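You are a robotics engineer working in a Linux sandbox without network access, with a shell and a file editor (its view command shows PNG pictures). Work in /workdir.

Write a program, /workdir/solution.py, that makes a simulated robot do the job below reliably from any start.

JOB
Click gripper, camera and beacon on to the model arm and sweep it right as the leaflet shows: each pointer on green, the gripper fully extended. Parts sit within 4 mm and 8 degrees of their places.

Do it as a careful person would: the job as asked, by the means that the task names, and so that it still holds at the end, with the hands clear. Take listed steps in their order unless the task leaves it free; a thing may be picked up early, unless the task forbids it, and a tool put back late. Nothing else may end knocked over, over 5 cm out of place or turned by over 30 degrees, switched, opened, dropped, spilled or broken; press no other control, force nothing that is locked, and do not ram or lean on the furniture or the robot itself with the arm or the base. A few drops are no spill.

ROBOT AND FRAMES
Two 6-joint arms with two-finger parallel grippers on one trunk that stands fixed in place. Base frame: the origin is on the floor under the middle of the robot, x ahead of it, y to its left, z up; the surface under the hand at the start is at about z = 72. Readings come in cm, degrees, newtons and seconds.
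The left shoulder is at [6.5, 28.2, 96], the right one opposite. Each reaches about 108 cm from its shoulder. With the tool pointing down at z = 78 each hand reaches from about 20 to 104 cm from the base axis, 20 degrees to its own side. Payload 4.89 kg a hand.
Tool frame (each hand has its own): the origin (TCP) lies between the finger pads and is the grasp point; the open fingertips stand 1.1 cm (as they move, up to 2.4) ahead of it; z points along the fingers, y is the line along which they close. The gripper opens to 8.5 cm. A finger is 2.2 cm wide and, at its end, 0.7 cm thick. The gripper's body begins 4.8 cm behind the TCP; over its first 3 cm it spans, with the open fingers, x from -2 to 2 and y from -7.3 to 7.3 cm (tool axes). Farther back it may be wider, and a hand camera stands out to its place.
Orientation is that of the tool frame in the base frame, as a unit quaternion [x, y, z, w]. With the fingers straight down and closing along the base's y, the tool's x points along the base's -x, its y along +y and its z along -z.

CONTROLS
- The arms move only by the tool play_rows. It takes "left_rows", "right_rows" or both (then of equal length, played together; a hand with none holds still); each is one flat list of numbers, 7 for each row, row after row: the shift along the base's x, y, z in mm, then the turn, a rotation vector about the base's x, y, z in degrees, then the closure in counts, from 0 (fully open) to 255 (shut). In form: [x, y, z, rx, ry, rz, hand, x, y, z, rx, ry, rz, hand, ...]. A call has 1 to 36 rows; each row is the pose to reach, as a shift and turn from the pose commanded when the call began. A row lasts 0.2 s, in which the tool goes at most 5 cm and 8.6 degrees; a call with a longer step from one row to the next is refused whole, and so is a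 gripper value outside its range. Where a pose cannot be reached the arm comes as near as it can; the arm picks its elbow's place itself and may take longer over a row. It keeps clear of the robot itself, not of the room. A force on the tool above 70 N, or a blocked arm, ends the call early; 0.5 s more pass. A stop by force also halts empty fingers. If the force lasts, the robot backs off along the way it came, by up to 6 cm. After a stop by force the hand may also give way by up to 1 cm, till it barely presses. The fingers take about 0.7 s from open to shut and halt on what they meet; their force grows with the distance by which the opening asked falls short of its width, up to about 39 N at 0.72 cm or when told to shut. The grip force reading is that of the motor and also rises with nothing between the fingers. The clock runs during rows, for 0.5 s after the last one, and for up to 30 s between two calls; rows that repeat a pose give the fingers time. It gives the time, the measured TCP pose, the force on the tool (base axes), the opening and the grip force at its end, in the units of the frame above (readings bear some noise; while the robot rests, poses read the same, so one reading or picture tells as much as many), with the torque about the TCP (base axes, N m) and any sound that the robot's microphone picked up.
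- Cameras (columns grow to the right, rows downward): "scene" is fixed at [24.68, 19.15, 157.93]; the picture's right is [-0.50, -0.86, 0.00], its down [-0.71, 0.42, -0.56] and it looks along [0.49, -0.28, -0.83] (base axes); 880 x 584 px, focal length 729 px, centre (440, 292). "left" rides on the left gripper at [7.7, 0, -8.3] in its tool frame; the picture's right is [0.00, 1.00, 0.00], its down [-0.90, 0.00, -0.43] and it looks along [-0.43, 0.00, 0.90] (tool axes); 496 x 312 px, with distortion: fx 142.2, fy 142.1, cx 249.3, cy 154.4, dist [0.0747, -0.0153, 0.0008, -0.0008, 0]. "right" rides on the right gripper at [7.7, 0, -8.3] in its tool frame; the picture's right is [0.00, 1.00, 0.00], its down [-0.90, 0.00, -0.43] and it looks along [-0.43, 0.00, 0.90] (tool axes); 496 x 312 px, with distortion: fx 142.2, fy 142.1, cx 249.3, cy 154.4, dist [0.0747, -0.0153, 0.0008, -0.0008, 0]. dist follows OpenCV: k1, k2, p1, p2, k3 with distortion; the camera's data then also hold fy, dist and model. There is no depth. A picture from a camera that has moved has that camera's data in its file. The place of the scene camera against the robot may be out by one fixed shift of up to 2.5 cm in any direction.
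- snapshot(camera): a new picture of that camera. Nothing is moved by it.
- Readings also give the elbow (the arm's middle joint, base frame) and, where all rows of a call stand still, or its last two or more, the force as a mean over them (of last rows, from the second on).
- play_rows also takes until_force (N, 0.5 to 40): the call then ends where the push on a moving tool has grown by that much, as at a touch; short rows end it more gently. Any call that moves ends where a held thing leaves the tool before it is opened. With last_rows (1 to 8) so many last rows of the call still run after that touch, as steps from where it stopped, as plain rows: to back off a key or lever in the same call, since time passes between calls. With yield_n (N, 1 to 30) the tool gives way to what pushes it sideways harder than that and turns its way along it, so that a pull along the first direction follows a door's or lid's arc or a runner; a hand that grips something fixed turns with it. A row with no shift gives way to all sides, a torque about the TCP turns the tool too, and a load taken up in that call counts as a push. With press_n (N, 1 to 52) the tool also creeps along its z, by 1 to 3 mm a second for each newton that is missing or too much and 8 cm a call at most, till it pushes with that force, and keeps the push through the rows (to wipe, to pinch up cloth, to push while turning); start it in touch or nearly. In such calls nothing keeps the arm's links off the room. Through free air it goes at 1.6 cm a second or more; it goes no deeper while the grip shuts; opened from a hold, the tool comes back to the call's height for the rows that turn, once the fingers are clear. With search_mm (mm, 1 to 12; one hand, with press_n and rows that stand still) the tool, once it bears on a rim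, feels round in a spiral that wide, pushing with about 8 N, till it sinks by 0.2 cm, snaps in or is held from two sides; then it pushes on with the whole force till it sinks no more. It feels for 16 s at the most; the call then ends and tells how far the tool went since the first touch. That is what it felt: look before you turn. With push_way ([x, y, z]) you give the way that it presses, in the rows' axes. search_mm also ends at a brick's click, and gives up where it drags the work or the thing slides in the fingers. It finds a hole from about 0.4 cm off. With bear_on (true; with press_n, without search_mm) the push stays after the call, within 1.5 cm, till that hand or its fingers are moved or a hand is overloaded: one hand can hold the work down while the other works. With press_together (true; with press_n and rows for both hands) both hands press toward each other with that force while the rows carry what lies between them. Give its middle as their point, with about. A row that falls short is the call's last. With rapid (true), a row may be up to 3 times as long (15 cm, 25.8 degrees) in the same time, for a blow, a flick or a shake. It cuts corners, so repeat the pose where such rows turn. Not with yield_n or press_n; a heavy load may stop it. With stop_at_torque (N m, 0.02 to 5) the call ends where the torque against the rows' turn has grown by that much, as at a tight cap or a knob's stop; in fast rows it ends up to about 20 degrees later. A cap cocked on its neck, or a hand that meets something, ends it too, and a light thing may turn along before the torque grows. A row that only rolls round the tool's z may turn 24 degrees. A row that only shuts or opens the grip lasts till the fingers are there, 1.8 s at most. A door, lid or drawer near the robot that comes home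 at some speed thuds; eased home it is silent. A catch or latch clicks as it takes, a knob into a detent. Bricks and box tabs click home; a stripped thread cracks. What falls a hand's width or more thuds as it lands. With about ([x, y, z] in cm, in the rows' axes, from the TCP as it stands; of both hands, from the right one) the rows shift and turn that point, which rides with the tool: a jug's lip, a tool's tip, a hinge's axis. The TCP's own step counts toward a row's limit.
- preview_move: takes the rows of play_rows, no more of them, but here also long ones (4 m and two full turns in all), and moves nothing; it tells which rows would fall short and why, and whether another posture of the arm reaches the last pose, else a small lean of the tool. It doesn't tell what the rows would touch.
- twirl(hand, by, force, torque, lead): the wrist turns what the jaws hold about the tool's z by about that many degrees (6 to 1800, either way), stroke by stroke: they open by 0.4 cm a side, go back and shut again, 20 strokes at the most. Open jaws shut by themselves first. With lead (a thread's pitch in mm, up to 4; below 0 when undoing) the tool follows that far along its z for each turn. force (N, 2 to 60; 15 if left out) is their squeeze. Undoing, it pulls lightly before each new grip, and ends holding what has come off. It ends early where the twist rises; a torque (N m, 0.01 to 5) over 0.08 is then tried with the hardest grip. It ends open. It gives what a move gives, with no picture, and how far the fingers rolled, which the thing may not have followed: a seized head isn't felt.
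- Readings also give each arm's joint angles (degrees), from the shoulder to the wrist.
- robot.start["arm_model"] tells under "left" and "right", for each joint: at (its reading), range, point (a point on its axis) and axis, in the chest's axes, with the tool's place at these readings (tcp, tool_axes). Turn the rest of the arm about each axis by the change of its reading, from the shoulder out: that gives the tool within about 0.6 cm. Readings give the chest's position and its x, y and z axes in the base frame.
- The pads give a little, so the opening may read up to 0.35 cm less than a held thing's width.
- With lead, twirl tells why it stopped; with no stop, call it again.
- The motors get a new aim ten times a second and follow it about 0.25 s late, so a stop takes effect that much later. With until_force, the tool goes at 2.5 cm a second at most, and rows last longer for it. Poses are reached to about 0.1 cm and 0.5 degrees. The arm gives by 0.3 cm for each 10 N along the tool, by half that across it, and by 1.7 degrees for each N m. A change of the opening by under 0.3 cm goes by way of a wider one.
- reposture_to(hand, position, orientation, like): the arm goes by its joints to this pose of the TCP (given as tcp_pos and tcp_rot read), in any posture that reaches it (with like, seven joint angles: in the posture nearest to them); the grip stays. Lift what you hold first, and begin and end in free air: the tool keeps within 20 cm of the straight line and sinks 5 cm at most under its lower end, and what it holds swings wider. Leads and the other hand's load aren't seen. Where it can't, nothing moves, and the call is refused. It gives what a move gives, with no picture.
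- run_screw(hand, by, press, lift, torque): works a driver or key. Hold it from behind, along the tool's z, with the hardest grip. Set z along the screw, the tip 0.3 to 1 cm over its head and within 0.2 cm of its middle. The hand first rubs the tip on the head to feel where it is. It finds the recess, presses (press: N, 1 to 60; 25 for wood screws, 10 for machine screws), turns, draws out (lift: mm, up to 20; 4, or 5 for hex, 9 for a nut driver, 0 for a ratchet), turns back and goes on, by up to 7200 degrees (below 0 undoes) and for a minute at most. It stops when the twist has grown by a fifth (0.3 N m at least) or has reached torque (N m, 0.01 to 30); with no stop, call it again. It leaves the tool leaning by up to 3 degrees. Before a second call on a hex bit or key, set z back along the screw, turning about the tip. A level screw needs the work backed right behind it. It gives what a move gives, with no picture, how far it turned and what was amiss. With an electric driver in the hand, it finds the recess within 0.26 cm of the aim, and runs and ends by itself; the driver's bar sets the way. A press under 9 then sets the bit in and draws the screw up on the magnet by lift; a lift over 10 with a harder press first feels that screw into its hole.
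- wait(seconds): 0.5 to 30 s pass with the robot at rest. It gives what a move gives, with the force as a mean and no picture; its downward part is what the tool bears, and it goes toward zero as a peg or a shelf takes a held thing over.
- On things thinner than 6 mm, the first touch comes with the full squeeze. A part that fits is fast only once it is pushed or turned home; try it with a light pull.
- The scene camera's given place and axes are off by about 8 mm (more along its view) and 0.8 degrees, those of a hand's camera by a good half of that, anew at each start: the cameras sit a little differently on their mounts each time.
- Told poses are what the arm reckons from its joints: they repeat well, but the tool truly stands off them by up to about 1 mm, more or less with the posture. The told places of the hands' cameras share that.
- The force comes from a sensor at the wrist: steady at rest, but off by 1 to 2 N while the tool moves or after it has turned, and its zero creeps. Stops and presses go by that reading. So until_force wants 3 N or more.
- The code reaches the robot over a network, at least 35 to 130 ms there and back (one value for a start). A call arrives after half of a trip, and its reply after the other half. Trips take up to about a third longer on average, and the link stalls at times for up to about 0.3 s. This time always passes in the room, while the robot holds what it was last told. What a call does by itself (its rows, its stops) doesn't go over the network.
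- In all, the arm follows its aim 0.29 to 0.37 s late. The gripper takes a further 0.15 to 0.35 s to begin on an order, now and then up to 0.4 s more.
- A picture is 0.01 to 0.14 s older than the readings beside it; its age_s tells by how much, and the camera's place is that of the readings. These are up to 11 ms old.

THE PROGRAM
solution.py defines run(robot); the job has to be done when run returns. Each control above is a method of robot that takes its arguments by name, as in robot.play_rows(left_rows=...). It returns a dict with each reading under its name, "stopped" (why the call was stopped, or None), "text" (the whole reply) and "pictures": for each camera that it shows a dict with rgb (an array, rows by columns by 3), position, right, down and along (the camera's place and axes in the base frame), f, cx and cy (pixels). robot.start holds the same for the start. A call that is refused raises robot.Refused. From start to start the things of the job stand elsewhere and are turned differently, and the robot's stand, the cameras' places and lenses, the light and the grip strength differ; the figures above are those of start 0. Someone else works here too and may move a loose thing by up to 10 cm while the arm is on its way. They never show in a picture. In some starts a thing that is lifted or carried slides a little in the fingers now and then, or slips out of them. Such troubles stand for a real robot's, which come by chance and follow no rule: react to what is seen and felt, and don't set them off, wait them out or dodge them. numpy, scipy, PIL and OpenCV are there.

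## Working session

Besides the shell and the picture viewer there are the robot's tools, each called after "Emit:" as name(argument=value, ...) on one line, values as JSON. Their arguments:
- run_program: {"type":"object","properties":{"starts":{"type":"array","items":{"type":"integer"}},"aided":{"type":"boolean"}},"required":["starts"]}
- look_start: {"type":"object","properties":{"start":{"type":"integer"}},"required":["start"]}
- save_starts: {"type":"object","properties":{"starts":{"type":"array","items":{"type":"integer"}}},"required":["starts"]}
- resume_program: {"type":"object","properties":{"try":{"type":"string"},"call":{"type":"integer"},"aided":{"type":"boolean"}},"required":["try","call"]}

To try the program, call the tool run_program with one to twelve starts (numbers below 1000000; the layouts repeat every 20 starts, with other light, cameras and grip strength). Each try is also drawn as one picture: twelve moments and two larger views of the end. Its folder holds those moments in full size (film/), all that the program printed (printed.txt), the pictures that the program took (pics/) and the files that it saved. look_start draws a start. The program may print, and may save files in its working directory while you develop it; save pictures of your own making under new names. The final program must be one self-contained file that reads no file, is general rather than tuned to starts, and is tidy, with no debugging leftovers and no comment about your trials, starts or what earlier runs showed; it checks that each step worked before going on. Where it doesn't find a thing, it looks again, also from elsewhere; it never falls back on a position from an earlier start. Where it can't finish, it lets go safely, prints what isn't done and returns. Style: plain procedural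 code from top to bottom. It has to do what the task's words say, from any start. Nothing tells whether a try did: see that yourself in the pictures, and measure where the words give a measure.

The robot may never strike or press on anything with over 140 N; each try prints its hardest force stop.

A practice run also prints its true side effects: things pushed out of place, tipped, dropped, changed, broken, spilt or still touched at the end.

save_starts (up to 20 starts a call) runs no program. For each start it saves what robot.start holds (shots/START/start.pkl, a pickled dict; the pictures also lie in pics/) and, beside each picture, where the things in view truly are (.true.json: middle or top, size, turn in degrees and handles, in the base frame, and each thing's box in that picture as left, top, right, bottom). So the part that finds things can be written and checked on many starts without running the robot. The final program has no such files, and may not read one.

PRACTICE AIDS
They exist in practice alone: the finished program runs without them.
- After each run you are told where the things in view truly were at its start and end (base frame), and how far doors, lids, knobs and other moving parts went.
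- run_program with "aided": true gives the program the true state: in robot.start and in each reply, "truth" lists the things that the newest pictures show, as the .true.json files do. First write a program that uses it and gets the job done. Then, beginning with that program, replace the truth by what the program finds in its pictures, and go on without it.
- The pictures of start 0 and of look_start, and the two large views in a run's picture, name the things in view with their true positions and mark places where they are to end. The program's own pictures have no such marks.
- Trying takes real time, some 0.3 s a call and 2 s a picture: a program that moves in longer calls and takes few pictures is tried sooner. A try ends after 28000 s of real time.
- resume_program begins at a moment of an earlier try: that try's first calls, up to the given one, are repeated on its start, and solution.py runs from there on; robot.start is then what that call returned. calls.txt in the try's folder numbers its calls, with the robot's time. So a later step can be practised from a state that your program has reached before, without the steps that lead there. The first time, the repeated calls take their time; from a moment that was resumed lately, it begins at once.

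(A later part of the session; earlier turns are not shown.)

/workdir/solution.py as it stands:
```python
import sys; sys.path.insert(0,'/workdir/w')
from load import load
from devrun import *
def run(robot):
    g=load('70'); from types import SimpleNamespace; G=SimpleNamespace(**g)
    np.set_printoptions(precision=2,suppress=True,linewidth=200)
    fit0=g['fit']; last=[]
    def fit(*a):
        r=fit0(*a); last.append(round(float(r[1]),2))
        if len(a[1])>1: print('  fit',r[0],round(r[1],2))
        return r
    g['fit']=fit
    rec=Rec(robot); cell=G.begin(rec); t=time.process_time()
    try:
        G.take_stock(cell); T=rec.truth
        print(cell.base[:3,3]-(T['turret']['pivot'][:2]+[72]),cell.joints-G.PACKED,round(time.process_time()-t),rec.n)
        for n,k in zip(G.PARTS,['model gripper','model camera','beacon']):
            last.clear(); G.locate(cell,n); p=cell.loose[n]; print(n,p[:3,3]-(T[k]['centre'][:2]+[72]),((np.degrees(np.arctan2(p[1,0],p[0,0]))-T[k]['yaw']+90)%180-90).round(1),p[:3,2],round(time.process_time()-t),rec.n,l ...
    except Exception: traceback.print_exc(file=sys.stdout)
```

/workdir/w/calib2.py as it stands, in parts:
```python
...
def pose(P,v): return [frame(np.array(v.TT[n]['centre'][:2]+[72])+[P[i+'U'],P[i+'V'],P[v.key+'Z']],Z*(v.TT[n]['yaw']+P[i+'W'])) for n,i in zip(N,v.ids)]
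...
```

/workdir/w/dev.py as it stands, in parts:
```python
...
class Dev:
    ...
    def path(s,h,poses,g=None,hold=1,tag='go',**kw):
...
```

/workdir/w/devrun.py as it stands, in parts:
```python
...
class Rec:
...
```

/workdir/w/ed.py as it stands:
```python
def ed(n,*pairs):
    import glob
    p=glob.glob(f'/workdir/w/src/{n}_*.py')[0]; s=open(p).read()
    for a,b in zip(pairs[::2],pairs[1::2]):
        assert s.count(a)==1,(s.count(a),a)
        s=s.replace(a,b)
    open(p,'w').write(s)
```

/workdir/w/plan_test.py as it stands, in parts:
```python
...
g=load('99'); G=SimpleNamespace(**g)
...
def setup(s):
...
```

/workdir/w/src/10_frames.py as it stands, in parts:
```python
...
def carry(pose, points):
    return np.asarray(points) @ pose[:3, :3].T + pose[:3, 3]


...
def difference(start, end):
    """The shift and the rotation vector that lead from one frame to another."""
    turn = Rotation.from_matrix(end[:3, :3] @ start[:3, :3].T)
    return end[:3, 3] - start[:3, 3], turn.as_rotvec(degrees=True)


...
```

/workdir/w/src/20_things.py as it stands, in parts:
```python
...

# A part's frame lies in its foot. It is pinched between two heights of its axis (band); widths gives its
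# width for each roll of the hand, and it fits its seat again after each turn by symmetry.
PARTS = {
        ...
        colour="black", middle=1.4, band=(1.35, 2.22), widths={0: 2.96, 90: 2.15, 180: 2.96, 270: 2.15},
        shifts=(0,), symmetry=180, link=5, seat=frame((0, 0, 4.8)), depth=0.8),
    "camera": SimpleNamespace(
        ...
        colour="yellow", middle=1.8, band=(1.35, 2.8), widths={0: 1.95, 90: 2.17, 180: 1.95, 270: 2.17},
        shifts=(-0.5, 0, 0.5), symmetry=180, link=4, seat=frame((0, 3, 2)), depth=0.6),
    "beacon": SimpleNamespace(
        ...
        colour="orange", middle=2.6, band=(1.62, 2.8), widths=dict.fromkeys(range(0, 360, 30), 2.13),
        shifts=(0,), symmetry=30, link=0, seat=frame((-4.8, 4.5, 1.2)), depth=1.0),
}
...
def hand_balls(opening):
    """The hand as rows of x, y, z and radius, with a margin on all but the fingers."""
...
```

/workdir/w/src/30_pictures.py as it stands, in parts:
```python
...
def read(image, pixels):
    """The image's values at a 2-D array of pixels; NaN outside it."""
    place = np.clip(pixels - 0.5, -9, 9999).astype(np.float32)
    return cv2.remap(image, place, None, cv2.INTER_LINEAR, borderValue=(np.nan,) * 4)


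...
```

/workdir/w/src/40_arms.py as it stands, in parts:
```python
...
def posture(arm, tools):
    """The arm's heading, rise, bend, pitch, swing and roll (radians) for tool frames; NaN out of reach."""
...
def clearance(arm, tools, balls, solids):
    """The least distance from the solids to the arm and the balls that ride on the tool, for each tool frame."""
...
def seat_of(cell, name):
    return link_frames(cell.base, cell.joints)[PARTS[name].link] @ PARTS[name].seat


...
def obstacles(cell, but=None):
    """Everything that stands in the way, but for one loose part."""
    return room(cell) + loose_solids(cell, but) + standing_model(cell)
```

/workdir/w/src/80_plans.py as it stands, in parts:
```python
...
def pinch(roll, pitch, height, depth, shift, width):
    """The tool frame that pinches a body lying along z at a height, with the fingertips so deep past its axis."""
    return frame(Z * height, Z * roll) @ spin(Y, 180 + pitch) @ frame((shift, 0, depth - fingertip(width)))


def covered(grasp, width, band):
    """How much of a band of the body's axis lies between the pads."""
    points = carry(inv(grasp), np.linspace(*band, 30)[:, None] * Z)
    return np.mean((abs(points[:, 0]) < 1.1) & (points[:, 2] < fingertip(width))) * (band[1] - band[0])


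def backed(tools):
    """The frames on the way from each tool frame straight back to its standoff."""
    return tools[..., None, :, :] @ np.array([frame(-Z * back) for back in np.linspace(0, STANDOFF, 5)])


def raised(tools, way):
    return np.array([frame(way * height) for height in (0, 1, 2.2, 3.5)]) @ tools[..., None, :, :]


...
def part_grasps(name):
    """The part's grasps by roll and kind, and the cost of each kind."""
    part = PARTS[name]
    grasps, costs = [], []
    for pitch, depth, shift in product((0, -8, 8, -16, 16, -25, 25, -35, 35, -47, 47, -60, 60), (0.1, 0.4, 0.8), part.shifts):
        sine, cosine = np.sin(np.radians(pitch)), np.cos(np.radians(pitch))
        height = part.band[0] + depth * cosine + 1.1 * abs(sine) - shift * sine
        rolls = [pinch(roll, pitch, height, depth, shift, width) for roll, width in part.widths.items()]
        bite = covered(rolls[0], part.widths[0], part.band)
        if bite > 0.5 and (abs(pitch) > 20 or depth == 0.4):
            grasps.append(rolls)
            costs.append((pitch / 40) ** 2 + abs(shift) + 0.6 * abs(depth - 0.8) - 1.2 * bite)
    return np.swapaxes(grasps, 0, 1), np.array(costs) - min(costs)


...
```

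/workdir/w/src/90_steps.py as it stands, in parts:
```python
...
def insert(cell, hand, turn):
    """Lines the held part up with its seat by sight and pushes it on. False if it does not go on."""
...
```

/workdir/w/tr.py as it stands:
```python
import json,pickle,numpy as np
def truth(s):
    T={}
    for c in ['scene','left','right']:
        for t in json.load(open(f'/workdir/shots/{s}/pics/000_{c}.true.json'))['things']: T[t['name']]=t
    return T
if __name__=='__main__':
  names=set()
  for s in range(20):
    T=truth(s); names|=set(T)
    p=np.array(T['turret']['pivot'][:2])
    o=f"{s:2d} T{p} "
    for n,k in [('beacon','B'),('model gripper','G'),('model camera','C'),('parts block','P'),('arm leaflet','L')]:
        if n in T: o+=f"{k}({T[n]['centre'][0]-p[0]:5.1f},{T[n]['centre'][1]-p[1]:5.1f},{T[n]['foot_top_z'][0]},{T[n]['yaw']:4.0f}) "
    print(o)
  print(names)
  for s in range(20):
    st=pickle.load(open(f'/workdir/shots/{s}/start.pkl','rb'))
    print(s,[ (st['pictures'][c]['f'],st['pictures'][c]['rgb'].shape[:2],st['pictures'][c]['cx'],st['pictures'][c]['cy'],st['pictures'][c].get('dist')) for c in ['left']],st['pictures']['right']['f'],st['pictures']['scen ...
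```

```bash
cd /workdir/w; cat > t.py <<'E'
from plan_test import *
cell=setup(2); cell.seated=['gripper']; del cell.loose['gripper']; seat=G.seat_of(cell,'camera'); h=cell.hands['left']; part=G.PARTS['camera']
S=G.obstacles(cell,'camera')
for roll in(90,270):
  for pitch in(8,11,14,17,20,25):
    for low in (1.35,1.8):
      o=f'{roll} {pitch} {low}'
      for shift in(0,.4,.8):
        sg=1 if roll==90 else -1
        best=None
        for p in(pitch,-pitch):
          sh=shift*np.sign(p); s,c=np.sin(np.radians(p)),np.cos(np.radians(p)); depth=.4
          gr=G.pinch(roll,p,low+depth*c+1.1*abs(s)-sh*s,depth,sh,2.17); t=seat@gr
          if t[0,2]>0:
            o+=f" | sh{shift} bite{G.covered(gr,2.17,(1.35,2.8)):.2f} b{np.degrees(G.posture(h.arm,G.raised(t,G.Z))[[0,-1],2]).round()} {G.clearance(h.arm,G.raised(t,G.Z),G.hand_balls(2.17),S).min():.2f} {G.clearance(h.arm,G.backed(t),G.hand_balls(3.77),S).min():.2f}"
      print(o)
E
python t.py
```

```text
90 8 1.35 | sh0 bite1.30 b[18.  8.] 0.13 0.81 | sh0.4 bite1.35 b[16.  4.] 0.18 -inf | sh0.8 bite1.40 b[15. nan] -inf -inf
90 8 1.8 | sh0 bite0.87 b[17.  6.] 0.17 0.81 | sh0.4 bite0.92 b[15. nan] -inf -inf | sh0.8 bite0.97 b[13. nan] -inf -inf
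90 11 1.35 | sh0 bite1.26 b[22. 16.] 0.04 0.73 | sh0.4 bite1.30 b[21. 15.] 0.16 0.73 | sh0.8 bite1.40 b[20. 13.] 0.16 0.64
90 11 1.8 | sh0 bite0.82 b[22. 15.] 0.07 0.81 | sh0.4 bite0.87 b[21. 13.] 0.32 0.81 | sh0.8 bite0.97 b[19. 12.] 0.44 1.08
90 14 1.35 | sh0 bite1.21 b[26. 21.] 0.01 0.51 | sh0.4 bite1.30 b[25. 20.] 0.16 0.60 | sh0.8 bite1.40 b[24. 19.] 0.16 0.60
90 14 1.8 | sh0 bite0.77 b[26. 20.] 0.03 0.81 | sh0.4 bite0.87 b[25. 19.] 0.22 0.81 | sh0.8 bite0.97 b[24. 18.] 0.38 1.01
90 17 1.35 | sh0 bite1.16 b[29. 25.] 0.01 0.35 | sh0.4 bite1.26 b[29. 24.] 0.05 0.45 | sh0.8 bite1.35 b[28. 23.] 0.16 0.45
90 17 1.8 | sh0 bite0.72 b[29. 24.] 0.01 0.80 | sh0.4 bite0.82 b[28. 24.] 0.13 0.80 | sh0.8 bite0.92 b[27. 23.] 0.31 0.88
90 20 1.35 | sh0 bite1.11 b[32. 28.] 0.01 0.19 | sh0.4 bite1.26 b[31. 28.] 0.01 0.19 | sh0.8 bite1.35 b[31. 27.] 0.16 0.29
90 20 1.8 | sh0 bite0.68 b[32. 28.] 0.01 0.64 | sh0.4 bite0.82 b[31. 27.] 0.04 0.64 | sh0.8 bite0.92 b[30. 26.] 0.24 0.70
90 25 1.35 | sh0 bite1.06 b[36. 33.] 0.01 0.09 | sh0.4 bite1.21 b[35. 32.] -0.12 -0.12 | sh0.8 bite1.40 b[35. 32.] -0.12 -0.12
90 25 1.8 | sh0 bite0.63 b[36. 33.] 0.01 0.41 | sh0.4 bite0.77 b[35. 32.] 0.01 0.33 | sh0.8 bite0.97 b[35. 31.] 0.15 0.33
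270 8 1.35 | sh0 bite1.30 b[18.  8.] 0.13 0.81 | sh0.4 bite1.35 b[16.  4.] 0.18 -inf | sh0.8 bite1.40 b[15. nan] -inf -inf
270 8 1.8 | sh0 bite0.87 b[17.  6.] 0.17 0.81 | sh0.4 bite0.92 b[15. nan] -inf -inf | sh0.8 bite0.97 b[13. nan] -inf -inf
270 11 1.35 | sh0 bite1.26 b[22. 16.] 0.04 0.73 | sh0.4 bite1.30 b[21. 15.] 0.16 0.73 | sh0.8 bite1.40 b[20. 13.] 0.16 0.64
270 11 1.8 | sh0 bite0.82 b[22. 15.] 0.07 0.81 | sh0.4 bite0.87 b[21. 13.] 0.32 0.81 | sh0.8 bite0.97 b[19. 12.] 0.44 1.08
270 14 1.35 | sh0 bite1.21 b[26. 21.] 0.01 0.51 | sh0.4 bite1.30 b[25. 20.] 0.16 0.60 | sh0.8 bite1.40 b[24. 19.] 0.16 0.60
270 14 1.8 | sh0 bite0.77 b[26. 20.] 0.03 0.81 | sh0.4 bite0.87 b[25. 19.] 0.22 0.81 | sh0.8 bite0.97 b[24. 18.] 0.38 1.01
270 17 1.35 | sh0 bite1.16 b[29. 25.] 0.01 0.35 | sh0.4 bite1.26 b[29. 24.] 0.05 0.45 | sh0.8 bite1.35 b[28. 23.] 0.16 0.45
270 17 1.8 | sh0 bite0.72 b[29. 24.] 0.01 0.80 | sh0.4 bite0.82 b[28. 24.] 0.13 0.80 | sh0.8 bite0.92 b[27. 23.] 0.31 0.88
270 20 1.35 | sh0 bite1.11 b[32. 28.] 0.01 0.19 | sh0.4 bite1.26 b[31. 28.] 0.01 0.19 | sh0.8 bite1.35 b[31. 27.] 0.16 0.29
270 20 1.8 | sh0 bite0.68 b[32. 28.] 0.01 0.64 | sh0.4 bite0.82 b[31. 27.] 0.04 0.64 | sh0.8 bite0.92 b[30. 26.] 0.24 0.70
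270 25 1.35 | sh0 bite1.06 b[36. 33.] 0.01 0.09 | sh0.4 bite1.21 b[35. 32.] -0.12 -0.12 | sh0.8 bite1.40 b[35. 32.] -0.12 -0.12
270 25 1.8 | sh0 bite0.63 b[36. 33.] 0.01 0.41 | sh0.4 bite0.77 b[35. 32.] 0.01 0.33 | sh0.8 bite0.97 b[35. 31.] 0.15 0.33
```

```bash
cd /workdir/w; python - <<'E'
from ed import ed
ed(20,'''shifts=(0,), symmetry=180''','''offsets=[(0, 0)], symmetry=180''','''shifts=(-0.5, 0, 0.5), symmetry=180''','''offsets=[(0, 0), *product((-0.4, 0.4), (0, 0.4)), (-0.75, 0.4), (0.75, 0.4)],
        symmetry=180''','''shifts=(0,), symmetry=30''','''offsets=[(0, 0)], symmetry=30''',
'''# A part's frame lies in its foot. It is pinched between two heights of its axis (band); widths gives its
# width for each roll of the hand, and it fits its seat again after each turn by symmetry.''','''# A part's frame lies in its foot. It is pinched between two heights of its axis (band), with the pads set off
# sideways and upward by one of its offsets; widths gives its width for each roll of the hand. It goes on to its
# seat by depth, and fits there again after each turn by symmetry.''')
ed(80,'''    for pitch, depth, shift in product((0, -8, 8, -16, 16, -25, 25, -35, 35, -47, 47, -60, 60), (0.1, 0.4, 0.8), part.shifts):''',
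'''    pitches = {sign * pitch for sign in (1, -1) for pitch in (0, 8, 12, 16, 25, 35, 47, 60)}
    for pitch, depth, (shift, lift) in product(sorted(pitches), (0.1, 0.4, 0.8), part.offsets):''',
'''part.band[0] + depth''','''part.band[0] + lift + depth''')
E
cat > hooks.py <<'E'
import time,traceback,sys,numpy as np
from types import SimpleNamespace
NAMES={'gripper':'model gripper','camera':'model camera','beacon':'beacon'}
def install(g,rec,verbose=True):
    np.set_printoptions(precision=2,suppress=True,linewidth=200)
    G=SimpleNamespace(**g); last=SimpleNamespace(match=0,t0=time.process_time())
    def wrap(name,after=None,before=None):
        f=g[name]
        def w(*a,**k):
            pre=before(*a,**k) if before else None
            r=f(*a,**k)
            if after: after(r,pre,*a,**k)
            return r
        g[name]=w
    def P(*a): print(f'[{rec.n}]',*a,flush=True)
    def tj():
        T=rec.truth
        try: return np.array([T['turret']['now'],T['upper arm']['now']+90,T['forearm']['now'],T['wrist']['now'],T['slide']['now']])
        except KeyError: return None
    def merr(cell):
        j=tj()
        if j is None: return f'{cell.base[:3,3]} {cell.joints}'
        return f"db{cell.base[:3,3]-(rec.truth['turret']['pivot'][:2]+[72])} yaw{np.degrees(np.arctan2(cell.base[1,0],cell.base[0,0])):.1f} j{j} dj{cell.joints-j}"
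    def perr(name,pose):
        t=rec.truth.get(NAMES[name])
        if not t: return str(pose[:3,3])
        h={'gripper':2.2,'camera':1.9,'beacon':1.9}[name]
        return f"d{G.carry(pose,G.Z*h)-t['centre']} dyaw{(np.degrees(np.arctan2(pose[1,0],pose[0,0]))-t['yaw']+90)%180-90:.0f} tilt{np.degrees(np.arccos(min(1,pose[2,2]))):.0f}/{t['tilt']}"
    wrap('fit',lambda r,*a:setattr(last,'match',round(float(r[1]),2)))
    wrap('fit_mount',lambda r,p,cell,hand,v:P('mount',hand.side,r,last.match,hand.mount_error[:3,3],merr(cell)))
    wrap('survey',lambda r,p,cell:P('survey',cell.leaflet[0].centre))
    wrap('locate',lambda r,p,cell,n:P('locate',n,perr(n,cell.loose[n])))
    wrap('look_at_part',lambda r,p,cell,n,gs:r or P('  not at',gs[:3,3]))
    wrap('still_there',lambda r,p,cell,n:(verbose or not r or last.match<.5) and P('  there',r,last.match,perr(n,cell.loose[n])))
    wrap('pick_up',lambda r,p,cell,n,pl:P('pick',n,r,pl.hand.side,'w',pl.width,pl.hand.opening,'tilt%.0f'%np.degrees(np.arccos(-pl.grasp[2,2]))))
    def hold(r,p,cell,hand,v):
        d=G.difference(p,hand.hold)
        if verbose or not r or np.linalg.norm(d[0])>.15: P('  hold',r,d[0],d[1][1].round(1),perr(hand.held,hand.tool@hand.hold))
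    wrap('fit_hold',hold,lambda cell,hand,v:hand.hold)
    wrap('fit_model',lambda r,p,cell,views,*a:(not r or (verbose and len(views)==1)) and P('  model',r,len(views),last.match,merr(cell) if cell.base is not None else ''))
    wrap('look_at_model',lambda r,p,cell,*a,**k:verbose and P('look',last.match,merr(cell)))
    log=[]
    def fol(r,p,cell,hand,tools,**k):
        d=G.difference(tools[-1],hand.tool); log.append((d[0],hand.force,hand.opening,d[1]))
    wrap('follow',fol)
    def push(r,p,cell,hand,home,way):
        P('push',r,'left',G.difference(home,hand.tool)[0],'Fz',[round(float((l[1]-p)@way),1) for l in log],'F',log[-1][1]-p if log else '')
    wrap('push_home',push,lambda cell,hand,*a:(log.clear(),hand.force)[1])
    wrap('set_down',lambda r,p,cell,hand,pose:r and P('set_down',pose[:3,3]))
    wrap('travel',lambda r,p,cell,hand,goal:r or P('  travel failed',hand.side,goal[:3,3],hand.tool[:3,3]))
    def seat(r,p,cell,n,v):
        if verbose or n not in cell.seated or last.match<.5: P('seat',n,n in cell.seated,last.match,perr(n,G.seat_of(cell,n)))
    wrap('check_seat',seat)
    def stroke(r,p,cell,j,pl):
        P('stroke',j,pl.hand.side,round(pl.end,1),'op',[l[2] for l in log[3:-2]][::2],'dF',[int(np.linalg.norm(l[1]-log[2][1])) for l in log[3:]] if len(log)>3 else log)
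    wrap('stroke',stroke,lambda *a:log.clear())
    wrap('set_joint',lambda r,p,cell,j:verbose or P('  ',j,merr(cell)))
    wrap('clear_hands',lambda r,p,cell:P('end',merr(cell),cell.seated,'cpu',round(time.process_time()-last.t0)))
E
cat > build.py <<'E'
import glob,sys
s=''.join(open(f).read() for f in sorted(glob.glob('/workdir/w/src/*.py')))
mode=sys.argv[1] if len(sys.argv)>1 else 'dev'
if mode!='final':
    s+=f'''

_run = run
def run(robot):
    import sys, traceback
    sys.path.insert(0, '/workdir/w')
    import devrun, hooks
    rec = devrun.Rec(robot); hooks.install(globals(), rec, {mode=='dev'})
    try: _run(rec)
    except Exception: traceback.print_exc(file=sys.stdout)
'''
open('/workdir/solution.py','w').write(s); print(len(s.splitlines()))
E
python build.py; python plan_test.py 2 5 10 19 0
```

```text
1383
2 | g l w2.96 tilt25 b58/p21/s-14/r34 | c l w2.17 tilt16 b27/p8/s14/r121 | b l w2.13 tilt8 b76/p7/s3/r-23  5.6s
   | tu>0 l [ 0.5 -0.5 -0.7] | el>45 l [ 0.9 -0.  -0.5] | wr>45 l [-0.   0.3 -1. ] | sh>105 r [ 0.8 -0.3 -0.5] | sl>3 r [-0.   0.9 -0.5]  2.1s
5 | g l w2.96 tilt8 b33/p7/s-4/r33 | c l w2.17 tilt16 b26/p8/s14/r-59 | b l w2.13 tilt8 b76/p7/s3/r-23  4.8s
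   | tu>0 l [ 0.5 -0.5 -0.7] | el>45 l [ 0.9 -0.  -0.5] | wr>45 l [-0.   0.3 -1. ] | sh>105 r [ 0.8 -0.3 -0.5] | sl>3 r [-0.   0.9 -0.5]  1.9s
10 | g l w2.96 tilt8 b34/p7/s-4/r33 | c l w2.17 tilt16 b27/p8/s14/r121 | b l w2.13 tilt8 b76/p7/s3/r-23  5.2s
   | tu>0 l [ 0.5 -0.5 -0.7] | el>45 l [ 0.9 -0.  -0.5] | wr>45 l [-0.   0.3 -1. ] | sh>105 r [ 0.8 -0.3 -0.5] | sl>3 r [-0.   0.9 -0.5]  2.0s
19 | g l w2.96 tilt35 b42/p33/s-14/r20 | c r w2.17 tilt12 b33/p10/s7/r-34 | b r w2.13 tilt12 b97/p12/s-2/r8  3.6s
   | tu>0 r [ 0.4 -0.4 -0.9] | el>45 r [ 0.7 -0.  -0.7] | wr>45 r [-0.   0.5 -0.9] | sh>105 r [ 0.8 -0.3 -0.5] | sl>3 r [-0.   0.9 -0.5]  2.6s
0 | g l w2.96 tilt8 b36/p7/s-4/r26 | c r w2.17 tilt12 b36/p11/s5/r-26 | b r w2.13 tilt8 b94/p8/s-2/r18  5.6s
   | tu>0 r [-0.2  0.2 -1. ] | el>45 r [ 0.7  0.  -0.7] | wr>45 r [-0.   0.5 -0.9] | sh>105 r [ 0.8 -0.3 -0.5] | sl>3 r [-0.   0.9 -0.5]  2.2s
```

Emit:
run_program(starts=[1], aided=true)

```text
start 1: the program ran to its end; ended at 533 s after 229 calls; force stops 0; side effects: none; picture: runs/013_start1/film.png
truly, at the start (base frame, cm): beacon middle [76.1, 21.6, 73.9], turned 85.0 degrees; model gripper middle [63.3, 12.9, 74.2], turned 27.0 degrees; model camera middle [71.2, 26.0, 73.9], turned -16.0 degrees; turret middle [67.5, 1.3, 81.0], turned to -45.0 degrees (shut -45.0, open 0.0); upper arm middle [72.8, 6.6, 82.5], turned to -90.0 degrees (shut -90.0, open 45.0); slide middle [80.2, 14.0, 86.9], slid to -0.0 (shut 0.0, open 3.0); forearm middle [79.0, 12.8, 82.5], turned to -0.0 degrees (shut 0.0, open 110.0); wrist middle [80.8, 14.6, 84.7], turned to 90.0 degrees (shut -30.0, open 90.0); parts block middle [63.5, 27.3, 72.6], turned -90.0 degrees
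truly, at the end (base frame, cm): beacon middle [62.7, 5.8, 75.1], turned 82.0 degrees; model gripper middle [66.5, -14.5, 95.5], turned -3.0 degrees; model camera middle [66.7, -12.0, 99.1], turned -3.0 degrees; upper arm middle [67.4, -0.4, 89.8], turned to 12.7 degrees (shut -90.0, open 45.0); forearm middle [67.0, -6.2, 95.9], turned to 40.1 degrees (shut 0.0, open 110.0); turret middle [67.5, 1.3, 81.0], turned to -3.5 degrees (shut -45.0, open 0.0); wrist middle [66.8, -9.9, 97.2], turned to 48.7 degrees (shut -30.0, open 90.0); slide middle [66.7, -12.0, 96.0], slid to 0.1 (shut 0.0, open 3.0); parts block middle [63.5, 27.3, 72.6], turned -90.0 degrees; arm leaflet middle [96.2, 21.8, 85.3], turned -104.0 degrees
truly, parts that move: turret turns from -45 (shut) to 0 (open) degrees: -45 at the start, -45 to -0.4 on the way, -3.5 at the end; upper arm turns from -90 (shut) to 45 (open) degrees: -90 at the start, -90 to 12.7 on the way, 12.7 at the end; slide slides from 0 (shut) to 30 (open) mm: -0 at the start, -0 to 1.2 on the way, 1 at the end; forearm turns from 0 (shut) to 110 (open) degrees: -0 at the start, -0 to 41.8 on the way, 40.1 at the end; wrist turns from -30 (shut) to 90 (open) degrees: 90 at the start, 48.4 to 90 on the way, 48.7 at the end
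2 -3.3  88.35]
[229]   travel failed right [ 75.46  -7.41 111.65] [62.12 -3.3  88.35]
[229]   travel failed right [ 49.92   3.44 104.5 ] [62.12 -3.3  88.35]
[229]   travel failed right [ 61.24 -20.17 104.5 ] [62.12 -3.3  88.35]
[229]   travel failed right [ 55.3  -16.79 104.44] [62.12 -3.3  88.35]
[229]   travel failed right [ 63.97   2.07 112.86] [62.12 -3.3  88.35]
[229]   travel failed right [ 59.24  -2.74 112.14] [62.12 -3.3  88.35]
[229]   travel failed right [ 54.25   4.84 108.03] [62.12 -3.3  88.35]
[229]   travel failed right [ 68.85  -2.74 113.56] [62.12 -3.3  88.35]
[229]   travel failed right [ 73.54 -20.21 104.44] [62.12 -3.3  88.35]
[229]   travel failed right [ 52.24  -2.74 108.03] [62.12 -3.3  88.35]
[229]   travel failed right [ 47.06  -2.74 101.78] [62.12 -3.3  88.35]
[229]   model False 0 0.0 db[-0.04  0.01  0.03] yaw-0.1 j[ -3.5 102.7  40.1  48.7   0.1] dj[ 2.46  2.3   0.47 -0.19  0.  ]
[229]   travel failed right [ 66.93 -25.97 104.  ] [62.12 -3.3  88.35]
[229]   travel failed right [ 68.93  -7.97 104.  ] [62.12 -3.3  88.35]
[229]   travel failed right [ 66.93  10.03 104.  ] [62.12 -3.3  88.35]
[229]   travel failed right [ 68.93   5.03 104.  ] [62.12 -3.3  88.35]
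[229]   travel failed right [ 68.93  -9.97 104.  ] [62.12 -3.3  88.35]
[229]   travel failed right [ 68.93 -24.97 104.  ] [62.12 -3.3  88.35]
[229]   travel failed right [ 62.34 -17.73 106.  ] [62.12 -3.3  88.35]
[229]   travel failed right [ 64.34   0.27 106.  ] [62.12 -3.3  88.35]
[229]   travel failed right [ 62.34  18.27 106.  ] [62.12 -3.3  88.35]
[229]   travel failed right [ 64.34  13.27 106.  ] [62.12 -3.3  88.35]
[229]   travel failed right [ 64.34  -1.73 106.  ] [62.12 -3.3  88.35]
[229]   travel failed right [ 64.34 -16.73 106.  ] [62.12 -3.3  88.35]
[229]   travel failed right [ 58.83 -10.87 108.  ] [62.12 -3.3  88.35]
[229]   travel failed right [ 60.83   7.13 108.  ] [62.12 -3.3  88.35]
[229]   travel failed right [ 58.83  25.13 108.  ] [62.12 -3.3  88.35]
[229]   travel failed right [ 60.83  20.13 108.  ] [62.12 -3.3  88.35]
[229]   travel failed right [ 60.83   5.13 108.  ] [62.12 -3.3  88.35]
[229]   travel failed right [ 60.83  -9.87 108.  ] [62.12 -3.3  88.35]
Stopped: the model or its leaflet is nowhere to be seen
[229]   travel failed right [ 44. -36. 106.] [62.12 -3.3  88.35]
[229]   travel failed right [ 44. -36. 106.] [62.12 -3.3  88.35]
Stopped: the right hand finds no way back
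Not done: the elbow is not set; the wrist is not set; the slide is not set
```

```bash
cd /workdir; grep -v "travel failed" runs/013_start1/printed.txt | cut -c1-260 | head -150; ls runs/013_start1 runs/013_start1/film; wc -l w/src/*
```

```text
[13] survey [100.38  21.75  85.46]
[28] mount left True 0.77 [-0.17  0.27  0.6 ] db[ 0.    0.09 -0.08] yaw-0.2 j[-45.   0.  -0.  90.  -0.] dj[ 0.07 -0.04  0.15  0.01  0.07]
[34] locate gripper d[-0.06  0.13 -0.04] dyaw-1 tilt0/0
[37]   there True 0.69 d[-0.03  0.14 -0.04] dyaw-1 tilt0/0
[39]   there True 0.74 d[-0.03  0.1  -0.05] dyaw-1 tilt0/0
[41] pick gripper True left w 2.96 3.0 tilt0
[43]   hold True [0.01 0.   0.02] 0.4 d[-0.02  0.01 -0.1 ] dyaw0 tilt0/1
[43]   model True 1 0.82 db[-0.03  0.11 -0.12] yaw-0.1 j[-45.   0.  -0.  90.  -0.] dj[-0.02 -0.03  0.1   0.06  0.08]
[45]   hold True [ 0.02  0.   -0.02] 0.6 d[ 0.08  0.01 -0.01] dyaw-0 tilt0/1
[45]   model True 1 0.83 db[-0.02  0.11 -0.13] yaw-0.2 j[-45.   0.  -0.  90.  -0.] dj[-0.07 -0.08  0.06 -0.01  0.09]
   [50] None snap
[50] push True left [-0.02 -0.   -0.  ] Fz [-0.1, -0.2, 1.9, 5.8] F [-1.7  0.9  5.8]
[58] look 0.83 db[-0.03  0.11 -0.13] yaw-0.1 j[-44.8   0.   -0.   90.   -0. ] dj[-0.06  0.11  0.08 -0.11  0.06]
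[58] seat gripper True 0.71 d[-0.02  0.05 -0.03] dyaw0 tilt0/0
[65] locate camera d[ 0.    0.07 -0.07] dyaw-0 tilt0/0
[68]   there True 0.64 d[ 0.03  0.06 -0.07] dyaw-0 tilt0/0
[70]   there True 0.59 d[ 0.01  0.07 -0.08] dyaw-0 tilt0/0
[72] pick camera True left w 2.17 2.2 tilt8
[74]   hold True [-0.03  0.    0.04] -0.3 d[-0.03  0.06 -0.15] dyaw0 tilt1/0
[74]   model True 1 0.84 db[-0.04  0.12 -0.13] yaw-0.1 j[-44.8   0.   -0.   90.   -0. ] dj[-0.1   0.16  0.12 -0.04  0.06]
[76]   hold True [-0.  0. -0.] -0.2 d[-0.    0.08 -0.17] dyaw0 tilt1/0
[76]   model True 1 0.82 db[-0.02  0.13 -0.13] yaw-0.1 j[-44.8   0.   -0.   90.   -0. ] dj[-0.15  0.16  0.11  0.02  0.06]
   [80] None snap
[80] push True left [-0.02  0.05 -0.09] Fz [-0.0, 1.0, 4.8] F [-0.2  0.3  4.8]
[88] look 0.78 db[-0.03  0.1  -0.12] yaw-0.1 j[-44.8   0.   -0.   89.7  -0. ] dj[-0.06  0.1   0.06 -0.13  0.03]
[88] seat camera True 0.69 d[ 0.01  0.08 -0.09] dyaw0 tilt0/0
[95] locate beacon d[-0.07  0.08  0.01] dyaw-82 tilt1/0
[98]   there True 0.69 d[-0.06  0.08  0.02] dyaw-82 tilt1/0
[100]   there True 0.47 d[-0.09  0.07  0.03] dyaw-81 tilt1/0
[102] pick beacon True left w 2.13 2.13 tilt8
[104]   hold True [ 0.02  0.   -0.02] -0.1 d[-0.08  0.08  0.07] dyaw-82 tilt0/1
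[104]   model True 1 0.81 db[ 0.04  0.07 -0.11] yaw-0.1 j[-44.8   0.   -0.   89.7  -0. ] dj[-0.06  0.1   0.06 -0.13  0.03]
[106]   hold True [ 0.04  0.   -0.02] 0.1 d[-0.09  0.11  0.03] dyaw-82 tilt0/1
[106]   model True 1 0.78 db[ 0.02  0.05 -0.11] yaw-0.2 j[-44.8   0.   -0.   89.7  -0. ] dj[-0.06  0.1   0.06 -0.13  0.03]
   [111] None snap
[111] push True left [-0.12 -0.02  0.2 ] Fz [2.7, 1.2, 2.5, 6.9] F [-5.2  0.   6.9]
[120] look 0.66 db[-0.05  0.09 -0.07] yaw-0.2 j[-44.8   0.   -0.   89.7  -0. ] dj[-0.04 -0.58  1.04  0.06  0.03]
[120] seat beacon True 0.62 d[-0.03  0.11 -0.07] dyaw-82 tilt0/0
[124]   model True 1 0.84 db[ 0.01  0.11 -0.07] yaw-0.2 j[-44.8   0.   -0.   89.7  -0. ] dj[ 0.03 -0.55  0.94  0.06  0.03]
[131] stroke turret left 0.0 op [2.28, 2.24] dF [0, 3, 5, 3, 1, 2]
[137] look 0.78 db[-0.01  0.08 -0.1 ] yaw-0.2 j[-0.5  0.  -0.  89.7 -0. ] dj[ 0.27  0.24  0.15 -0.24 -0.02]
[138] stroke elbow left 45.0 op [] dF [(array([-0.  ,  0.07, -0.02]), array([-0.4,  2.7,  5.7]), 3.8, array([0.12, 0.12, 0.18]))]
[144] look 0.79 db[-0.02  0.09 -0.11] yaw-0.2 j[-0.5  0.  -0.  89.7 -0. ] dj[ 0.15  0.1   0.11 -0.01  0.04]
[145] stroke elbow left 45.0 op [] dF [(array([-0.02,  0.06, -0.02]), array([3.8, 3.9, 2. ]), 3.8, array([ 0.18, -0.23, -0.06]))]
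[151] look 0.77 db[-0.01  0.08 -0.07] yaw-0.2 j[-0.5  0.  -0.  89.7 -0. ] dj[ 0.09  0.01 -0.28  0.72  0.09]
[154]   model True 1 0.78 db[ 0.    0.1  -0.07] yaw-0.2 j[-0.5  0.  -0.  89.7 -0. ] dj[ 0.08  0.18 -0.14  0.7   0.09]
[161] stroke elbow left 45.0 op [2.03, 2.13] dF [0, 4, 5, 9, 6, 6]
[167] look 0.76 db[-0.01  0.1  -0.09] yaw-0.2 j[-1.   0.5 41.8 89.7 -0. ] dj[-0.01  0.14  0.25 -0.21 -0.  ]
[172]   model True 1 0.83 db[-0.02  0.09 -0.09] yaw-0.2 j[-1.   0.5 41.8 89.7 -0. ] dj[ 0.06  0.06  0.22 -0.2   0.01]
[179] stroke wrist left 45.0 op [2.39, 2.39] dF [0, 5, 5, 6, 4, 3]
[186] look 0.81 db[ 0.01  0.11 -0.11] yaw-0.1 j[-1.    0.5  40.5  50.6   0.11] dj[ 0.07  0.18  0.12 -0.07 -0.04]
[189]   model True 1 0.81 db[-0.02  0.09 -0.1 ] yaw-0.2 j[-1.    0.5  40.5  50.6   0.11] dj[-0.09  0.21  0.03 -0.28 -0.03]
[194] stroke wrist left 45.0 op [2.39] dF [0, 4, 1, 1]
[200] look 0.8 db[ 0.01  0.09 -0.09] yaw-0.1 j[-1.1   0.3  40.   48.4   0.12] dj[-0.03  0.07  0.29 -0.08 -0.01]
[216] mount right True 0.77 [ 0.3  -0.12  0.14] db[-0.08  0.    0.05] yaw0.0 j[-1.1   0.3  40.   48.4   0.12] dj[ 0.07 -0.28  0.57  0.11 -0.02]
[219]   model True 1 0.8 db[-0.04  0.01  0.03] yaw-0.1 j[-1.1   0.3  40.   48.4   0.12] dj[ 0.06 -0.24  0.57  0.11 -0.02]
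[229] stroke shoulder right 105.0 op [2.24, 2.28, 2.28, 2.28] dF [2, 11, 13, 13, 11, 12, 10, 3, 3]
[229]   model False 0 0.0 db[-0.04  0.01  0.03] yaw-0.1 j[ -3.5 102.7  40.1  48.7   0.1] dj[ 2.46  2.3   0.47 -0.19  0.  ]
Stopped: the model or its leaflet is nowhere to be seen
Stopped: the right hand finds no way back
Not done: the elbow is not set; the wrist is not set; the slide is not set
runs/013_start1:
calls.txt
film
film.png
log.pkl
pics
printed.txt
solution.py

runs/013_start1/film:
00_0s.png
01_28s.png
02_53s.png
03_82s.png
04_105s.png
05_141s.png
06_172s.png
07_223s.png
08_284s.png
09_351s.png
10_438s.png
11_533s.png
   20 w/src/00_head.py
  116 w/src/10_frames.py
   98 w/src/20_things.py
  105 w/src/30_pictures.py
  112 w/src/40_arms.py
  100 w/src/50_moves.py
  265 w/src/60_finding.py
  139 w/src/70_looking.py
  162 w/src/80_plans.py
  256 w/src/90_steps.py
 1373 total
```

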